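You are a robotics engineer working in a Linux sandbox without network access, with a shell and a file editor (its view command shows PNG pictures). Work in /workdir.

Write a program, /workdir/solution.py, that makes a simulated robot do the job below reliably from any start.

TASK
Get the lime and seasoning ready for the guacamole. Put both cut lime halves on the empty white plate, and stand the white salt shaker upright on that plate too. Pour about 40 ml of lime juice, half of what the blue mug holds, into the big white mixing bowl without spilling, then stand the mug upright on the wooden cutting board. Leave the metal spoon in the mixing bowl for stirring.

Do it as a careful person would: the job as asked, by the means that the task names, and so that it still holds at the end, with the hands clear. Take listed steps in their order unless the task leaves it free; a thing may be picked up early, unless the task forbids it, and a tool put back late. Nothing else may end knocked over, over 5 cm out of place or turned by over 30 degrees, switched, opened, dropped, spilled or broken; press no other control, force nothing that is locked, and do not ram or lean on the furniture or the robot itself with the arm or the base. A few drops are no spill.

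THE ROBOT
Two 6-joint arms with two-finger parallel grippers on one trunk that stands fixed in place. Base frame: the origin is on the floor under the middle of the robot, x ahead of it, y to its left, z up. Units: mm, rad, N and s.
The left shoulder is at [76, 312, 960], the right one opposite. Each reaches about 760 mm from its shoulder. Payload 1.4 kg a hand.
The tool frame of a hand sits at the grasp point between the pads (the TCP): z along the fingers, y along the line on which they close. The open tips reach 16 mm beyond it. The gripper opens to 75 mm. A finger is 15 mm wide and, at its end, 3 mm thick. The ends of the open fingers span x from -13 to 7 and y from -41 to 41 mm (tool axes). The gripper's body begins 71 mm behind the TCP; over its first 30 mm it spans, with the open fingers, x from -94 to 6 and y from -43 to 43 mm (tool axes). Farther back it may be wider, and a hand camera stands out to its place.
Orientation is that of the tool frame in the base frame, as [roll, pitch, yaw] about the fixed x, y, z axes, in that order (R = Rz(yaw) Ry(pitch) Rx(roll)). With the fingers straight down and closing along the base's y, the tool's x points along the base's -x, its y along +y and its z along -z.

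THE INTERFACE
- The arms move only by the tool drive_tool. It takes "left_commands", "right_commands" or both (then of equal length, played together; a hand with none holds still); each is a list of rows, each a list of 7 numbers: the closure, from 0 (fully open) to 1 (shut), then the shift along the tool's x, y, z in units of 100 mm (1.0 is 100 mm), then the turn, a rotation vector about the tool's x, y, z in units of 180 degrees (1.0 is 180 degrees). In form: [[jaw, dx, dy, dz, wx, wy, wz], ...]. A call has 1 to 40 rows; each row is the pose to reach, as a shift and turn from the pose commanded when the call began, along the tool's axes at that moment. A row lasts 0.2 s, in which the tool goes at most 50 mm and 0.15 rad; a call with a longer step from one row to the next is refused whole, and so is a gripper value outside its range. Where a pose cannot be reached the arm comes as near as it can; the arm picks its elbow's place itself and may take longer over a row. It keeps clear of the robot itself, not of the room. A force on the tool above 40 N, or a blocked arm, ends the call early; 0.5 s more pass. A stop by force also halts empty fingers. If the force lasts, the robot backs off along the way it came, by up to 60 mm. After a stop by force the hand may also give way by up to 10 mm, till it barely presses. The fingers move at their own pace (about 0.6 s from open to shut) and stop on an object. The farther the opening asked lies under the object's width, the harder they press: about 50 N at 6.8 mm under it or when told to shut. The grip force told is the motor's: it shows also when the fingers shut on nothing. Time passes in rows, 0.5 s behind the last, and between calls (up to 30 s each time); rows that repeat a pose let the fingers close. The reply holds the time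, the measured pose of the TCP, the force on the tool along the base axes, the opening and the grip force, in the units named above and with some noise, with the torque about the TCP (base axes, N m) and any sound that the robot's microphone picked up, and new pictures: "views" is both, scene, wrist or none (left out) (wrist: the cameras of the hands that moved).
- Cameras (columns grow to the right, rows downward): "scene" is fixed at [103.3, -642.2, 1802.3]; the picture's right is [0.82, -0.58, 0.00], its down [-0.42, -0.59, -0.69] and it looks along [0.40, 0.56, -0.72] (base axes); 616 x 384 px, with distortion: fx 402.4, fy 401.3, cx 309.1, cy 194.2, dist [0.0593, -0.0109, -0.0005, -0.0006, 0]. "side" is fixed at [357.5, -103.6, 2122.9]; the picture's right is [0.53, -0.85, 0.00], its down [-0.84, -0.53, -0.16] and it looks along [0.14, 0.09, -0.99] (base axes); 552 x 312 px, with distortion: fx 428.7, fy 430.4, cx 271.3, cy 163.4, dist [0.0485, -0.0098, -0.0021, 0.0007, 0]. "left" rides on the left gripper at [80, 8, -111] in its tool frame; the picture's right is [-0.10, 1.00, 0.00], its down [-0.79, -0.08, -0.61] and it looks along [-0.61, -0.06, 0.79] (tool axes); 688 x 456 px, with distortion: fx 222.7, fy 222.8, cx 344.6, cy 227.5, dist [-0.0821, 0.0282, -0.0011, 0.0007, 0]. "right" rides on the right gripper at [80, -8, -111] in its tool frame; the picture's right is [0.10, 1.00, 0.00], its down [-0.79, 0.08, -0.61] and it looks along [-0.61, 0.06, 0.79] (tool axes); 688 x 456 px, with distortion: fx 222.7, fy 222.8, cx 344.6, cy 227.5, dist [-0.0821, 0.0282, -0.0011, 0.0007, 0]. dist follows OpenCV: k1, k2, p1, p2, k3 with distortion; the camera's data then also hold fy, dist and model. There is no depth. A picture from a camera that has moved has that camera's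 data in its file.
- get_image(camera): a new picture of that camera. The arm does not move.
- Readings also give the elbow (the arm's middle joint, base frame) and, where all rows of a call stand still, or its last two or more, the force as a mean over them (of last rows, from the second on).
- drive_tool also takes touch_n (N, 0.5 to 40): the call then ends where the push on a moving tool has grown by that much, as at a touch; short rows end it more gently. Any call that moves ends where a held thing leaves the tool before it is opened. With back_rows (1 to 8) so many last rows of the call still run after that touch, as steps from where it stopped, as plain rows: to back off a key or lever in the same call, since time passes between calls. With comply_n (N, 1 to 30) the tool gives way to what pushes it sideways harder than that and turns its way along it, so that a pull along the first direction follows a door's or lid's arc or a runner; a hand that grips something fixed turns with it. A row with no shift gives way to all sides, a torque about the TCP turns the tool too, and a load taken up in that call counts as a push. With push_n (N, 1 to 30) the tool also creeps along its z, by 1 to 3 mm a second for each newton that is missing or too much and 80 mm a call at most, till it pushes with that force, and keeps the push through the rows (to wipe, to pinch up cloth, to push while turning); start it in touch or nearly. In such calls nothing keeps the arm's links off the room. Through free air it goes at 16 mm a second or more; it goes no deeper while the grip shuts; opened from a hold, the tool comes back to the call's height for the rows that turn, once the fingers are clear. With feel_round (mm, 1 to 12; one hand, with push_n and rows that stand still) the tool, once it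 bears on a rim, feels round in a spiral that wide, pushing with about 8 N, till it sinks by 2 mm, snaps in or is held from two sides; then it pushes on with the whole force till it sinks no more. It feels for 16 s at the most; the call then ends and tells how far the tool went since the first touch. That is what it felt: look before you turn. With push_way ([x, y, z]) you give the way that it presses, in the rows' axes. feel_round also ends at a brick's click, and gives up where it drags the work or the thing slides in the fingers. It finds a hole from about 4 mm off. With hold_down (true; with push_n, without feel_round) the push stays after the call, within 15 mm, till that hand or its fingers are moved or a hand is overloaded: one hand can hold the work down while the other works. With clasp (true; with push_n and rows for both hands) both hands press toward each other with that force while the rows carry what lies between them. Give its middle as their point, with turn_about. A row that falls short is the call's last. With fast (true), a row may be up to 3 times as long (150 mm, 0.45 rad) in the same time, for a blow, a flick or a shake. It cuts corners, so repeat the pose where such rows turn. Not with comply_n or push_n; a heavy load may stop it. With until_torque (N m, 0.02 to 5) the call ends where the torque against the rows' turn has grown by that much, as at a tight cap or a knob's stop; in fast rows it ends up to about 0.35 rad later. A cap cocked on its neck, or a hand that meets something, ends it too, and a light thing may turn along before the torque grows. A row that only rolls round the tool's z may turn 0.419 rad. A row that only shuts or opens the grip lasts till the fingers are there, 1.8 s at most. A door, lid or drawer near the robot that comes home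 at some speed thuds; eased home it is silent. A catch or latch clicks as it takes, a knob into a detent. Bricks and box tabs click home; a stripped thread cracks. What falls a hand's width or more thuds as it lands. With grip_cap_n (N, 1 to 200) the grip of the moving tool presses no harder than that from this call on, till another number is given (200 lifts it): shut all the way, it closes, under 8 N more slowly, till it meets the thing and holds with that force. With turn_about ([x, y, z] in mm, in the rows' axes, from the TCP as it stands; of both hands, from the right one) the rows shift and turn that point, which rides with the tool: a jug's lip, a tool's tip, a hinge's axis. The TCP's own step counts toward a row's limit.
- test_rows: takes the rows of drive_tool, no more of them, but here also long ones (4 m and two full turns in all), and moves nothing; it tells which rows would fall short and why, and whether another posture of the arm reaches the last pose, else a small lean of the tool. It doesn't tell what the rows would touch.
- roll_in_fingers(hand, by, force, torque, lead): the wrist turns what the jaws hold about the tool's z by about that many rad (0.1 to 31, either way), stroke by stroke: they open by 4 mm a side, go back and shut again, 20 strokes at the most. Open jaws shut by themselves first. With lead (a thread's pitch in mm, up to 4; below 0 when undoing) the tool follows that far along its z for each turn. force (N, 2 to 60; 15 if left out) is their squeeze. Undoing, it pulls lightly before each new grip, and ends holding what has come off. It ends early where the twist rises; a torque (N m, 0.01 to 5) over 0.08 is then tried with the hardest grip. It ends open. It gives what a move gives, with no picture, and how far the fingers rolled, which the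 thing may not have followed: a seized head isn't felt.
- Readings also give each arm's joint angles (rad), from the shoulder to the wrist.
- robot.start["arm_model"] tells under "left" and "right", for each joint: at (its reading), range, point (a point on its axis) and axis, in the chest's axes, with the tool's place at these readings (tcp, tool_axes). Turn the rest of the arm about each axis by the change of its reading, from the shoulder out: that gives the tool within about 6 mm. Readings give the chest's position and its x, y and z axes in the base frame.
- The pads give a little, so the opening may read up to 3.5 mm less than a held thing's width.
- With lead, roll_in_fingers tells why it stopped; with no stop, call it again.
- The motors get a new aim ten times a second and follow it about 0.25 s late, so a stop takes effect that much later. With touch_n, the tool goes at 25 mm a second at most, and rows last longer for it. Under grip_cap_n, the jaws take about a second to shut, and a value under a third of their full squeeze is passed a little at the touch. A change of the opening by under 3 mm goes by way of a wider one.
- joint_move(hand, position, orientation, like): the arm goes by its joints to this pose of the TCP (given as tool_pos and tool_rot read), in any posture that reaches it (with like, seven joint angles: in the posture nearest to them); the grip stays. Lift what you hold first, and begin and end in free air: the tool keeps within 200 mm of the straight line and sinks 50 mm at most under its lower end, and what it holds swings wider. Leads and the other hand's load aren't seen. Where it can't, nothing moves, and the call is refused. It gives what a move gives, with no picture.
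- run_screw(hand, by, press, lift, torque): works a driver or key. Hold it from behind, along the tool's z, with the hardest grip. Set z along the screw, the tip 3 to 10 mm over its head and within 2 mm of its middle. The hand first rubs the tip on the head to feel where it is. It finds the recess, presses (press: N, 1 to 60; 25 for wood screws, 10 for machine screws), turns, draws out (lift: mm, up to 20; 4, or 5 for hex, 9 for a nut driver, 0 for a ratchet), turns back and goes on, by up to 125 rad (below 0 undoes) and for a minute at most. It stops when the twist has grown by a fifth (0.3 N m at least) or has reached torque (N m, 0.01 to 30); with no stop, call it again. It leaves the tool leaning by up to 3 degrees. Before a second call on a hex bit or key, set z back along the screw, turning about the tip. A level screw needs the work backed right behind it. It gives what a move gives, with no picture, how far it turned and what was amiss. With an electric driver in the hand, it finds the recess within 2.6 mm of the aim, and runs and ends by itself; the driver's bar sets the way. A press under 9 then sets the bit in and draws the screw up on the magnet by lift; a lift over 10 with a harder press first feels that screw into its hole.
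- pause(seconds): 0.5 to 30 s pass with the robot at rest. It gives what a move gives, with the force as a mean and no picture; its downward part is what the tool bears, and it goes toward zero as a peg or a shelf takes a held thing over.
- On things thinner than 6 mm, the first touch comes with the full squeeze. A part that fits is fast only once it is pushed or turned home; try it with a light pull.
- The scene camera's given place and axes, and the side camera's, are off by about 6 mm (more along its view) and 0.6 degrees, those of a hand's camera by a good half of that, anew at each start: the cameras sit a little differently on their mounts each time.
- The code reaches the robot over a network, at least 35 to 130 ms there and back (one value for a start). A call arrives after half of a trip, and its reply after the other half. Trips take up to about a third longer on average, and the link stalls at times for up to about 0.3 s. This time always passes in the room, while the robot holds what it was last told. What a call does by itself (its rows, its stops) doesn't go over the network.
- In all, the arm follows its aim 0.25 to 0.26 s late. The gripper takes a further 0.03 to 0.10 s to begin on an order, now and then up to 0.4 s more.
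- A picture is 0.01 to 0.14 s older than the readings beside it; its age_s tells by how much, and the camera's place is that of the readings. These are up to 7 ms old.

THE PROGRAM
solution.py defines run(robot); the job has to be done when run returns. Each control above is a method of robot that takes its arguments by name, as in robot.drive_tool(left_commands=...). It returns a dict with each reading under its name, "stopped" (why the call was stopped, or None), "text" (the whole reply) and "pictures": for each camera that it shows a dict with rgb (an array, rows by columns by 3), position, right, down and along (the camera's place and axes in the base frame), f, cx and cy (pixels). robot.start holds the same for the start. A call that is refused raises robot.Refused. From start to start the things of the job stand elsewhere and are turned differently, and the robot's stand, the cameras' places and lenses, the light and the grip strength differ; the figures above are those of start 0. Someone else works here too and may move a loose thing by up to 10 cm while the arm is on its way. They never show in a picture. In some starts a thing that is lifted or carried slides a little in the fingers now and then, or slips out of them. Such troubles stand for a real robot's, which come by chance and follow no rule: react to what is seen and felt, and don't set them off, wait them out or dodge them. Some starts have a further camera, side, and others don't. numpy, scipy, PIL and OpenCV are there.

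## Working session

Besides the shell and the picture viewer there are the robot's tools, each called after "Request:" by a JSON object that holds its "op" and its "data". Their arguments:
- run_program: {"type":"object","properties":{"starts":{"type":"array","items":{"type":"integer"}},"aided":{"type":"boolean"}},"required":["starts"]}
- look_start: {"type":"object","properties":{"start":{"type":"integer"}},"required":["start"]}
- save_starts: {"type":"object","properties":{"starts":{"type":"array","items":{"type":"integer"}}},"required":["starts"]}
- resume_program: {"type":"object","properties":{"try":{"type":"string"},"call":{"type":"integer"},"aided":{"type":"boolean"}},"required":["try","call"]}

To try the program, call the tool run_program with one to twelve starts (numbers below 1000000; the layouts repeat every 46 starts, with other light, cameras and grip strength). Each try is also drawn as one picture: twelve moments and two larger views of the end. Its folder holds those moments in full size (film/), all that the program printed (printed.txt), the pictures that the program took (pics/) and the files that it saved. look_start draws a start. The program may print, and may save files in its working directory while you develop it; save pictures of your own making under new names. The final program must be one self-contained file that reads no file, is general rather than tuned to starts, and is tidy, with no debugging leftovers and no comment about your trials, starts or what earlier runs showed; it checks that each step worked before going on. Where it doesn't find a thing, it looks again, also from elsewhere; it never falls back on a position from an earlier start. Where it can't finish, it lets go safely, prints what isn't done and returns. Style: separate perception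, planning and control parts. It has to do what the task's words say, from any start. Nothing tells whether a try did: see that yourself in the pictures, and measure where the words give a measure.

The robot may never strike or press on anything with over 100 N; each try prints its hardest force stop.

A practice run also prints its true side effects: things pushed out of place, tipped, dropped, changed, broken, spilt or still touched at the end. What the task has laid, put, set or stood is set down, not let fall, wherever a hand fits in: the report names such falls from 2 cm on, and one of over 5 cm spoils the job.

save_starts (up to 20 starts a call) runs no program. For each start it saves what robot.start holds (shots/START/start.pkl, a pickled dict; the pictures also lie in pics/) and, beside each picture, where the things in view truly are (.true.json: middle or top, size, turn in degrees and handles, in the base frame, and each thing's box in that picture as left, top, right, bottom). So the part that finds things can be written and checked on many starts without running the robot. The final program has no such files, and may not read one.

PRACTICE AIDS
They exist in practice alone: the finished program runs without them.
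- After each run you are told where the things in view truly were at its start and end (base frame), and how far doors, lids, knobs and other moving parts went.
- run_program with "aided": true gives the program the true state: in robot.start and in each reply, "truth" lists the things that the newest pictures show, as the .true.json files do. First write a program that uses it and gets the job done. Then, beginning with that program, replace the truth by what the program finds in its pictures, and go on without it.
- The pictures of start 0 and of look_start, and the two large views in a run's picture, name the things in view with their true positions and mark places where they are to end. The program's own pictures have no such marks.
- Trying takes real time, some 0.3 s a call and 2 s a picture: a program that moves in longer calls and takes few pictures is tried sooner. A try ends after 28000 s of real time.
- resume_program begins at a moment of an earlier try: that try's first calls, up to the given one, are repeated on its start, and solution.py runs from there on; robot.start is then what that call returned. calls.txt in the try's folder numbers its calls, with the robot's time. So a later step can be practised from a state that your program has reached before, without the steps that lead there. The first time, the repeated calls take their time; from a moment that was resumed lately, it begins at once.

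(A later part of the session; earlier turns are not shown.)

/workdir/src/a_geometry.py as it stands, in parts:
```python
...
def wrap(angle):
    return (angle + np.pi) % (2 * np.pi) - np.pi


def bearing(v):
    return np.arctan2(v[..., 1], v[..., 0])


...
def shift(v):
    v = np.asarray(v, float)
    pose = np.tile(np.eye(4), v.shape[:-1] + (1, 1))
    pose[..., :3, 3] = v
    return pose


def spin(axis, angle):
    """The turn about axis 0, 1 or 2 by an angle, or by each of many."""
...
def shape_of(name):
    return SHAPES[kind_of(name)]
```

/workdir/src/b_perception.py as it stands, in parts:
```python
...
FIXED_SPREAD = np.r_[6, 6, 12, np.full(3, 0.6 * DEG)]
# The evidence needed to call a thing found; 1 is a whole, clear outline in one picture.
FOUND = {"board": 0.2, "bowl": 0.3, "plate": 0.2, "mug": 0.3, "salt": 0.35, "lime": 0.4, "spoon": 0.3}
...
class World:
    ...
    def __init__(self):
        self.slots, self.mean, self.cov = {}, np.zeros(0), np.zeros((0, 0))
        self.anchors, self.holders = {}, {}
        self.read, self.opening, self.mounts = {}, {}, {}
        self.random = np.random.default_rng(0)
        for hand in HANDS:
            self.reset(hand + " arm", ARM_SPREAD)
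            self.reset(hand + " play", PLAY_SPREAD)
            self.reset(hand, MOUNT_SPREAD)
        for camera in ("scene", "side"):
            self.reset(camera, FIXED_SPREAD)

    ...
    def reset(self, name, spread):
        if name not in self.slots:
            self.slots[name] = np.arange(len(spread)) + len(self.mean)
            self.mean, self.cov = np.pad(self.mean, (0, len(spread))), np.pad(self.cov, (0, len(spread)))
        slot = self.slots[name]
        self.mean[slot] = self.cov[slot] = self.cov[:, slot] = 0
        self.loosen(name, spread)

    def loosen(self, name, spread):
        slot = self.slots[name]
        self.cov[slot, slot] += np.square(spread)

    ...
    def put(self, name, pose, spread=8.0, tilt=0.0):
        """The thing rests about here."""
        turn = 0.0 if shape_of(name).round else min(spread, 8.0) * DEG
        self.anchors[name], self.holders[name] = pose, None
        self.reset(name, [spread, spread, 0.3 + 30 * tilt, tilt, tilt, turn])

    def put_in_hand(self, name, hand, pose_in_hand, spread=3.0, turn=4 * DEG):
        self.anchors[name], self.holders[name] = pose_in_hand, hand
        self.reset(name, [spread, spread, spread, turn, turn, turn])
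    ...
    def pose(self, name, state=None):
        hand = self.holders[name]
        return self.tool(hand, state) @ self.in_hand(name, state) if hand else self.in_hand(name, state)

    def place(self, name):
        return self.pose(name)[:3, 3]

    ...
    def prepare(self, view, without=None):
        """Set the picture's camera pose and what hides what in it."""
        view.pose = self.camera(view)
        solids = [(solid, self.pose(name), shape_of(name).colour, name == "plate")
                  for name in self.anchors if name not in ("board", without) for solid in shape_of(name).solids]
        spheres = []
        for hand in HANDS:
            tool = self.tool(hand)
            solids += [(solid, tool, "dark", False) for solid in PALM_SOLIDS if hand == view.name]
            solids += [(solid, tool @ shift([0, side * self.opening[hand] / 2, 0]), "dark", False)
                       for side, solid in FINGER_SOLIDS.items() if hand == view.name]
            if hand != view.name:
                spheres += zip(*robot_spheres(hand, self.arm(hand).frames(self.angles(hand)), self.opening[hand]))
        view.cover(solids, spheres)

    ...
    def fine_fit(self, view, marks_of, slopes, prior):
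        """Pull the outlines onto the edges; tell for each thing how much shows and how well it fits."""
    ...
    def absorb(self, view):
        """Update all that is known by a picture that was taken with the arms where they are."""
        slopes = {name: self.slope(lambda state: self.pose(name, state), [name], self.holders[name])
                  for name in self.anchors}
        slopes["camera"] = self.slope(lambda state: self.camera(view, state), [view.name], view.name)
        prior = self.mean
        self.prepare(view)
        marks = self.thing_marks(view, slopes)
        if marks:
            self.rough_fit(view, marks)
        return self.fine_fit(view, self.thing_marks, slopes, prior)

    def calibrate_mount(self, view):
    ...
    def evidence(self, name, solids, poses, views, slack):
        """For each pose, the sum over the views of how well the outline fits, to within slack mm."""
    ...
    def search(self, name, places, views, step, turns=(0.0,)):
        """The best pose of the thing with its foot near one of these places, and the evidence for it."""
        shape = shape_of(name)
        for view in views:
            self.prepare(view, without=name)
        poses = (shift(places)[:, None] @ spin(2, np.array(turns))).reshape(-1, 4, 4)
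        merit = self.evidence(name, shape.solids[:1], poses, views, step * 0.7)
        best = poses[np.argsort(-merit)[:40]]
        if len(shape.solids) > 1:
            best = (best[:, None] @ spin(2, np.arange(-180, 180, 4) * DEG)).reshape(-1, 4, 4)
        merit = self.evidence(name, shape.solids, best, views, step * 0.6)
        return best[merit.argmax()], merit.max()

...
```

View /workdir/dev/m.png

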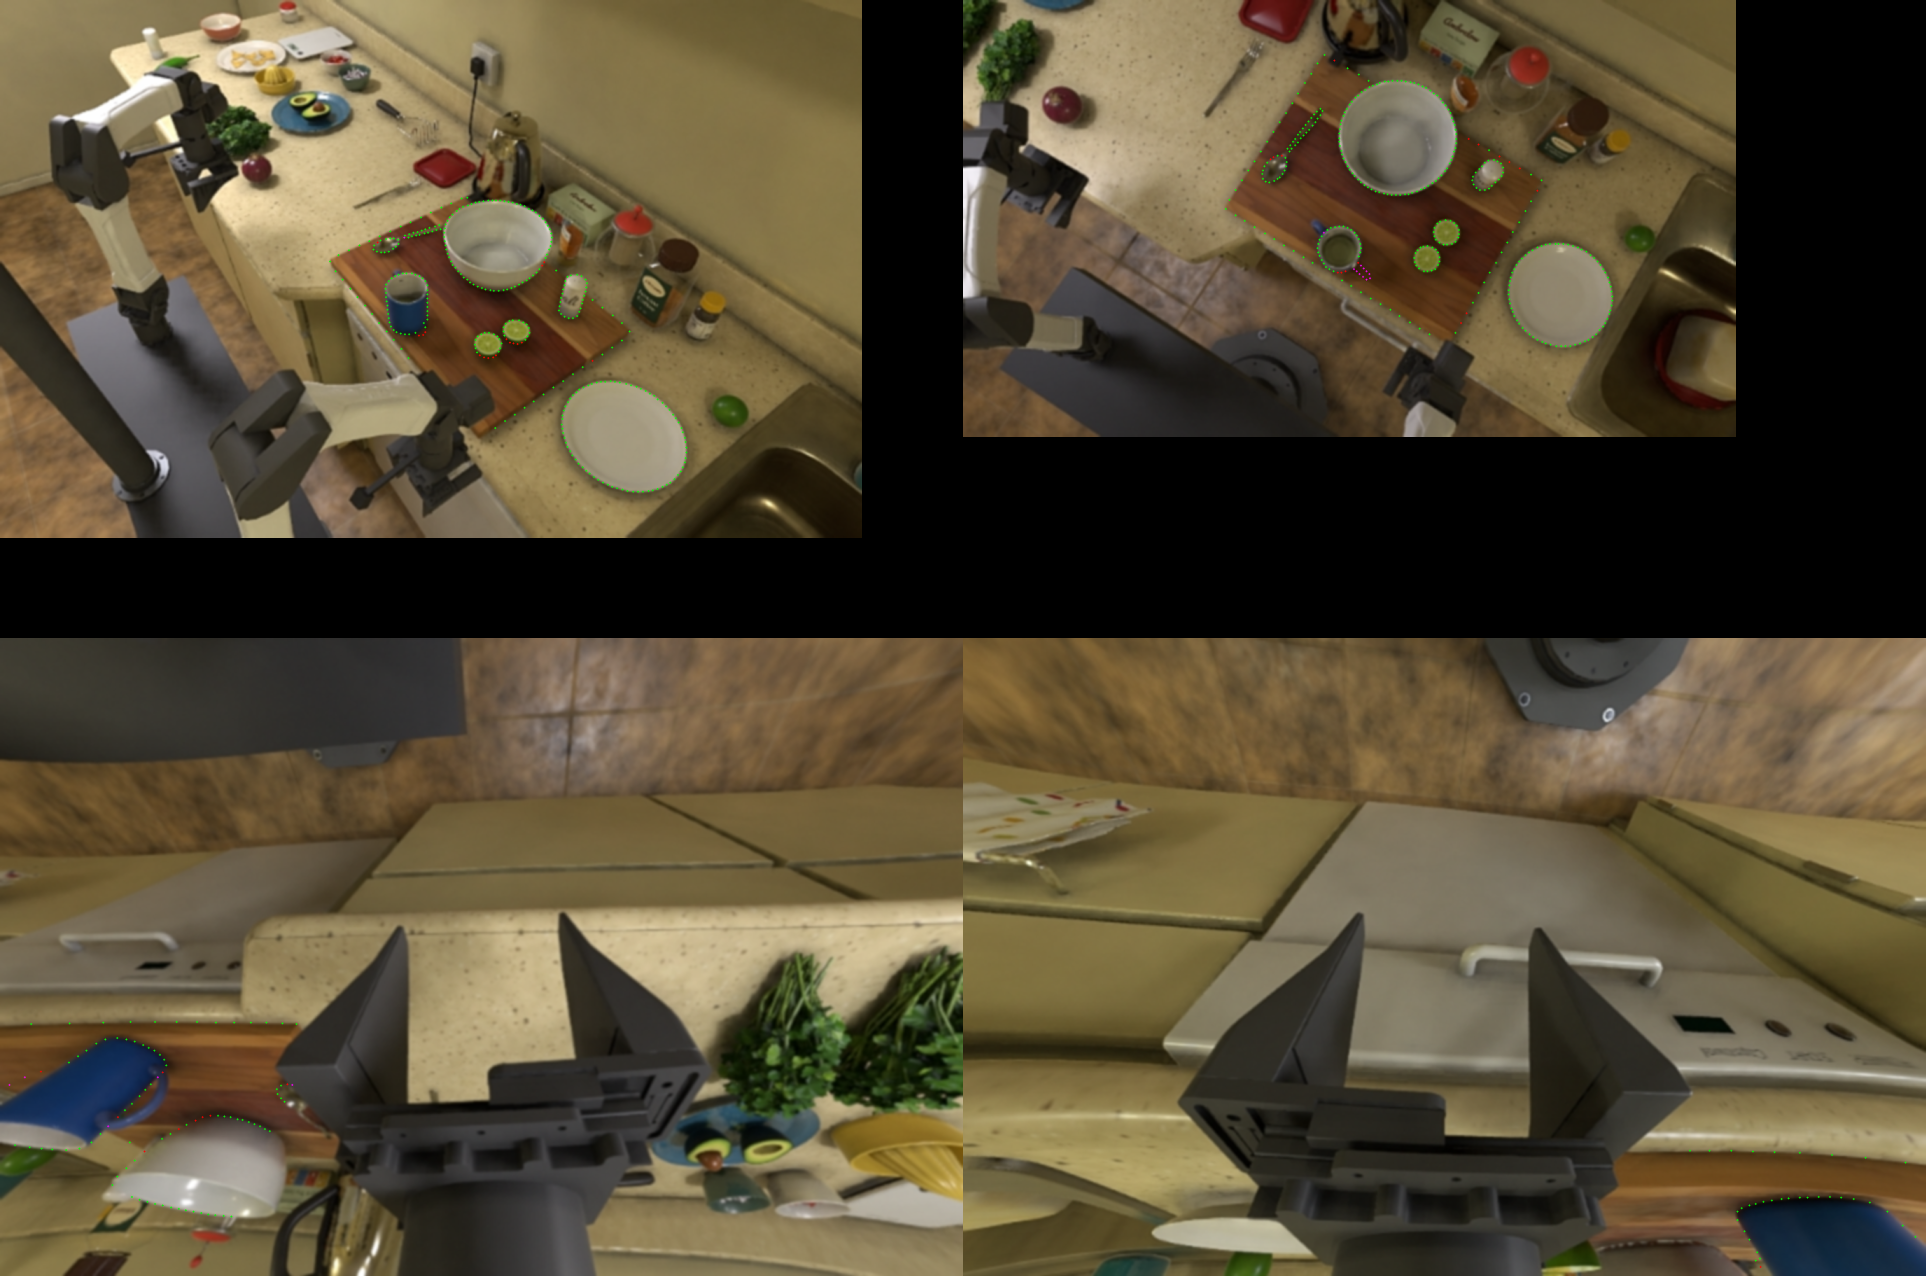

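```bash
cd /workdir; python3 - <<'E'
s=open('/workdir/src/b_perception.py').read()
s=s.replace('''        self.random = np.random.default_rng(0)
''','''        self.handle_votes = np.zeros(len(COMPASS))
        self.random = np.random.default_rng(0)
''')
s=s.replace('''# The evidence needed''','''COMPASS = np.arange(-180, 180, 4) * DEG
# The evidence needed''')
s=s.replace("np.arange(-180, 180, 4) * DEG)).reshape","COMPASS)).reshape")
s=s.replace('''for name in self.anchors if name not in ("board", without) for solid in shape_of(name).solids]''','''for name in self.anchors if name not in ("board", without)
                  for solid in shape_of(name).solids if solid is not without]''')
s=s.replace('''        """Set the picture's camera pose and what hides what in it."""''','''        """Set the picture's camera pose and what hides what in it, without one thing or solid."""''')
s=s.replace('''        return self.fine_fit(view, self.thing_marks, slopes, prior)
''','''        fits = self.fine_fit(view, self.thing_marks, slopes, prior)
        if "mug" in fits and fits["mug"][1] > 0.4 and not self.holders["mug"]:
            self.vote_on_handle(view)
        return fits

    def vote_on_handle(self, view):
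        """Turn the mug to where the pictures so far show its handle, or could be hiding it."""
        self.prepare(view, without=MUG_EAR)
        poses = shift(self.place("mug")) @ spin(2, COMPASS)
        self.handle_votes = 0.9 * self.handle_votes + self.evidence("mug", [MUG_EAR], poses, [view], 2.5)
        turn = wrap(COMPASS[self.handle_votes.argmax()] - bearing(self.pose("mug")[:3, 0]))
        if abs(turn) > 12 * DEG:
            self.anchors["mug"] = self.anchors["mug"] @ spin(2, turn)
            self.loosen("mug", [0, 0, 0, 0, 0, 8 * DEG])
        self.prepare(view)
''')
s=s.replace('''        self.reset(name, [spread, spread, 0.3 + 30 * tilt, tilt, tilt, turn])
''','''        self.reset(name, [spread, spread, 0.3 + 30 * tilt, tilt, tilt, turn])
        if name == "mug":
            self.handle_votes = 0.1 * np.cos(COMPASS - bearing(pose[:3, 0]))
''')
open('/workdir/src/b_perception.py','w').write(s)
E
export OMP_NUM_THREADS=1 OPENBLAS_NUM_THREADS=1; (python3 dev/t1.py scene,left,right "range(0,46,2)" > /tmp/a.txt &  python3 dev/t1.py scene,left,right "range(1,46,2)" > /tmp/b.txt; wait); sort -n /tmp/a.txt /tmp/b.txt
```

```text
0 13s boa 0.66 1/-1 | bow 0.95 0 | mug 0.58 3/-0 | pla 1.00 1 | fir 1.00 1 | sec 1.00 0 | sal 1.22 1 | spo 1.03 3/-1
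1 13s boa 0.83 0/-0 | bow 0.93 0 | mug 0.69 2/-0 | pla 1.46 1 | fir 1.19 2 | sec 1.00 2 | sal 1.31 1 | spo 0.90 1/1
2 12s boa 0.56 1/-0 | bow 0.89 0 | mug 0.55 1/-0 | pla 1.23 1 | fir 1.27 1 | sec 1.00 1 | sal 1.04 1 | spo 0.72 1/1
3 12s boa 0.72 1/-1 | bow 0.91 0 | mug 0.62 2/-1 | pla 1.06 3 | fir 1.25 1 | sec 1.00 1 | sal 1.28 1 | spo 0.94 2/-1
4 10s boa 0.82 1/-0 | bow 0.93 0 | mug 0.57 1/0 | pla 0.88 0 | fir 1.43 1 | sec 1.32 2 | sal 0.86 3 | spo 1.00 2/-1
5 12s boa 0.66 0/0 | bow 0.89 0 | mug 0.70 1/-1 | pla 1.20 2 | fir 1.48 3 | sec 0.99 2 | sal 1.39 1 | spo 1.62 2/2
6 11s boa 0.59 0/-0 | bow 0.91 0 | mug 0.75 1/1 | pla 1.31 1 | fir 1.18 1 | sec 1.00 1 | sal 1.36 1 | spo 0.59 3/2
7 10s boa 0.60 2/-1 | bow 0.97 0 | mug 0.76 2/-0 | pla 1.38 4 | fir 1.66 1 | sec 0.95 1 | sal 0.94 2 | spo 0.81 3/-1
8 12s boa 0.58 2/0 | bow 0.74 0 | mug 0.72 2/4 | pla 1.41 2 | fir 1.00 1 | sec 1.00 1 | sal 0.78 1 | spo 0.43 34/-2!!
9 11s boa 0.77 1/1 | bow 1.00 0 | mug 0.70 4/1 | pla 1.05 7 | fir 1.00 5 | sec 1.00 4 | sal 1.53 2 | spo 0.99 1/0
10 13s boa 0.59 2/-0 | bow 0.89 0 | mug 0.77 0/-2 | pla 1.27 1 | fir 1.00 1 | sec 0.63 1 | sal 1.34 2 | spo 0.60 2/-1
11 12s boa 0.70 1/-0 | bow 0.92 0 | mug 0.67 2/2 | pla 0.93 2 | fir 1.00 2 | sec 1.00 2 | sal 1.00 1 | spo 0.39 2/-2
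12 11s boa 0.80 1/-0 | bow 1.00 0 | mug 0.57 0/1 | pla 1.04 0 | fir 1.13 2 | sec 1.00 1 | sal 1.01 0 | spo 0.96 2/-1
13 12s boa 0.84 1/-0 | bow 1.00 0 | mug 0.59 1/-2 | pla 1.47 1 | fir 1.92 1 | sec 1.44 1 | sal 1.41 0 | spo 1.07 2/1
14 11s boa 0.70 2/-1 | bow 0.98 0 | mug 0.61 1/-1 | pla 1.33 3 | fir 1.00 0 | sec 1.00 1 | sal 1.09 2 | spo 0.33 5/160!!
15 11s boa 0.70 1/1 | bow 0.80 0 | mug 0.68 4/-40!! | pla 1.70 5 | fir 2.74 4 | sec 2.64 4 | sal 1.12 2 | spo 0.55 4/5
16 11s boa 0.52 1/-0 | bow 0.85 0 | mug 0.70 2/0 | pla 1.27 1 | fir 0.95 0 | sec 0.52 2 | sal 1.49 1 | spo 0.93 3/1
17 10s boa 0.60 1/-1 | bow 0.95 0 | mug 0.67 1/0 | pla 1.06 4 | fir 1.60 1 | sec 1.00 1 | sal 1.25 1 | spo 0.82 3/-0
18 11s boa 0.73 0/-0 | bow 0.67 0 | mug 0.60 1/176!! | pla 1.21 2 | fir 1.18 0 | sec 1.00 1 | sal 1.09 1 | spo 0.75 3/4
19 10s boa 0.76 2/-1 | bow 0.90 0 | mug 0.63 2/-168!! | pla 1.12 3 | fir 1.77 1 | sec 1.61 1 | sal 1.39 4 | spo 1.34 3/-0
20 10s boa 0.75 1/-1 | bow 0.99 0 | mug 0.82 2/-2 | pla 1.03 5 | fir 0.97 1 | sec 0.94 1 | sal 1.00 2 | spo 0.63 3/-0
21 9s boa 0.58 1/-0 | bow 0.76 0 | mug 0.67 1/0 | pla 1.00 1 | fir 1.26 1 | sec 1.00 0 | sal 0.97 0 | spo 0.36 4/-1
22 12s boa 0.52 1/0 | bow 0.97 0 | mug 0.73 2/-1 | pla 2.02 3 | fir 1.25 3 | sec 0.93 2 | sal 1.08 1 | spo 0.76 2/0
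23 10s boa 0.47 1/-0 | bow 0.70 0 | mug 0.69 3/-1 | pla 1.23 2 | fir 1.88 1 | sec 1.74 1 | sal 1.17 1 | spo MISS 0.18
24 12s boa 0.69 2/-0 | bow 0.84 0 | mug 0.75 2/1 | pla 1.48 1 | fir 1.82 0 | sec 0.98 1 | sal 0.56 0 | spo 0.83 1/-0
25 12s boa 0.68 2/-0 | bow 1.00 0 | mug 0.72 3/-1 | pla 1.13 3 | fir 1.08 2 | sec 1.00 2 | sal 1.10 1 | spo 1.25 3/-0
26 12s boa 0.52 0/0 | bow 1.00 0 | mug 0.54 2/2 | pla 1.91 1 | fir 1.00 1 | sec 1.00 1 | sal 0.96 1 | spo 1.34 1/0
27 12s boa 0.68 1/0 | bow 0.97 0 | mug 0.42 2/-45!! | pla 1.27 2 | fir 1.31 1 | sec 1.21 1 | sal 1.12 1 | spo 0.89 1/-0
28 13s boa 0.84 1/-0 | bow 0.93 0 | mug 0.55 2/169!! | pla 1.12 1 | fir 1.08 2 | sec 1.00 1 | sal 0.69 1 | spo 1.26 1/1
29 13s boa 0.62 4/0 | bow 0.95 0 | mug 0.71 2/1 | pla 1.21 4 | fir 1.41 3 | sec 0.96 8 | sal 1.11 1 | spo 0.63 6/0
30 13s boa 0.75 2/1 | bow 0.86 0 | mug 0.66 3/139!! | pla 1.36 7 | fir 1.88 3 | sec 1.32 3 | sal 0.63 3 | spo 0.99 3/1
31 13s boa 0.73 0/0 | bow 0.90 0 | mug 0.60 2/-0 | pla 1.04 4 | fir 1.36 4 | sec 1.00 4 | sal 0.81 2 | spo 1.02 3/0
32 10s boa 0.51 1/-0 | bow 0.55 0 | mug 0.68 3/-38!! | pla 0.91 2 | fir 1.00 0 | sec 0.98 2 | sal 1.00 2 | spo MISS 0.25
33 11s boa 0.85 1/-0 | bow 0.89 0 | mug 0.59 2/-175!! | pla 1.30 1 | fir 1.51 1 | sec 1.00 0 | sal 0.60 0 | spo 1.27 1/1
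34 12s boa 0.69 3/-1 | bow 0.88 0 | mug 0.64 3/16!! | pla 1.66 3 | fir 1.91 1 | sec 1.92 4 | sal 1.44 3 | spo 0.98 3/-2
35 9s boa 0.67 2/-0 | bow 0.44 0 | mug 0.51 3/67!! | pla 1.14 2 | fir 0.89 2 | sec 0.83 1 | sal 0.55 2 | spo 0.57 145/-101!!
36 10s boa 0.54 2/-0 | bow 0.56 0 | mug 0.49 3/-3 | pla 1.36 2 | fir 1.76 3 | sec 1.19 1 | sal 0.86 2 | spo MISS 0.19
37 12s boa 0.64 1/-0 | bow 0.94 0 | mug 0.49 0/3 | pla 0.65 2 | fir 0.72 0 | sec 0.62 1 | sal 0.95 1 | spo 0.97 2/-1
38 11s boa 0.79 0/-0 | bow 0.96 0 | mug 0.69 1/2 | pla 1.53 1 | fir 1.92 0 | sec 0.99 1 | sal 0.35 5 | spo 1.12 2/1
39 10s boa 0.78 1/0 | bow 0.97 0 | mug 0.69 4/1 | pla 1.52 5 | fir 2.27 3 | sec 1.38 3 | sal 1.25 4 | spo 0.57 2/3
40 12s boa 0.70 2/-1 | bow 0.79 0 | mug 0.62 2/-178!! | pla 2.01 5 | fir 2.09 1 | sec 2.00 1 | sal 1.10 2 | spo 0.34 71/18!!
41 11s boa 0.54 1/0 | bow 0.87 0 | mug 0.44 2/-169!! | pla 1.05 1 | fir 1.94 1 | sec 1.88 1 | sal 1.51 2 | spo 0.72 1/-1
42 13s boa 0.66 1/0 | bow 0.94 0 | mug 0.53 2/4 | pla 1.12 2 | fir 1.13 3 | sec 1.00 2 | sal 0.91 1 | spo 0.93 1/2
43 11s boa 0.56 1/0 | bow 0.92 0 | mug 0.79 3/1 | pla 1.93 3 | fir 1.75 3 | sec 1.67 3 | sal 0.93 2 | spo 0.93 2/1
44 12s boa 0.79 1/-0 | bow 0.88 0 | mug 0.54 2/0 | pla 1.23 0 | fir 1.90 1 | sec 1.42 1 | sal 1.00 1 | spo 0.77 1/1
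45 13s boa 0.65 2/0 | bow 0.97 0 | mug 0.77 2/-2 | pla 0.92 3 | fir 1.72 3 | sec 1.00 3 | sal 0.99 1 | spo 0.76 3/-0
```

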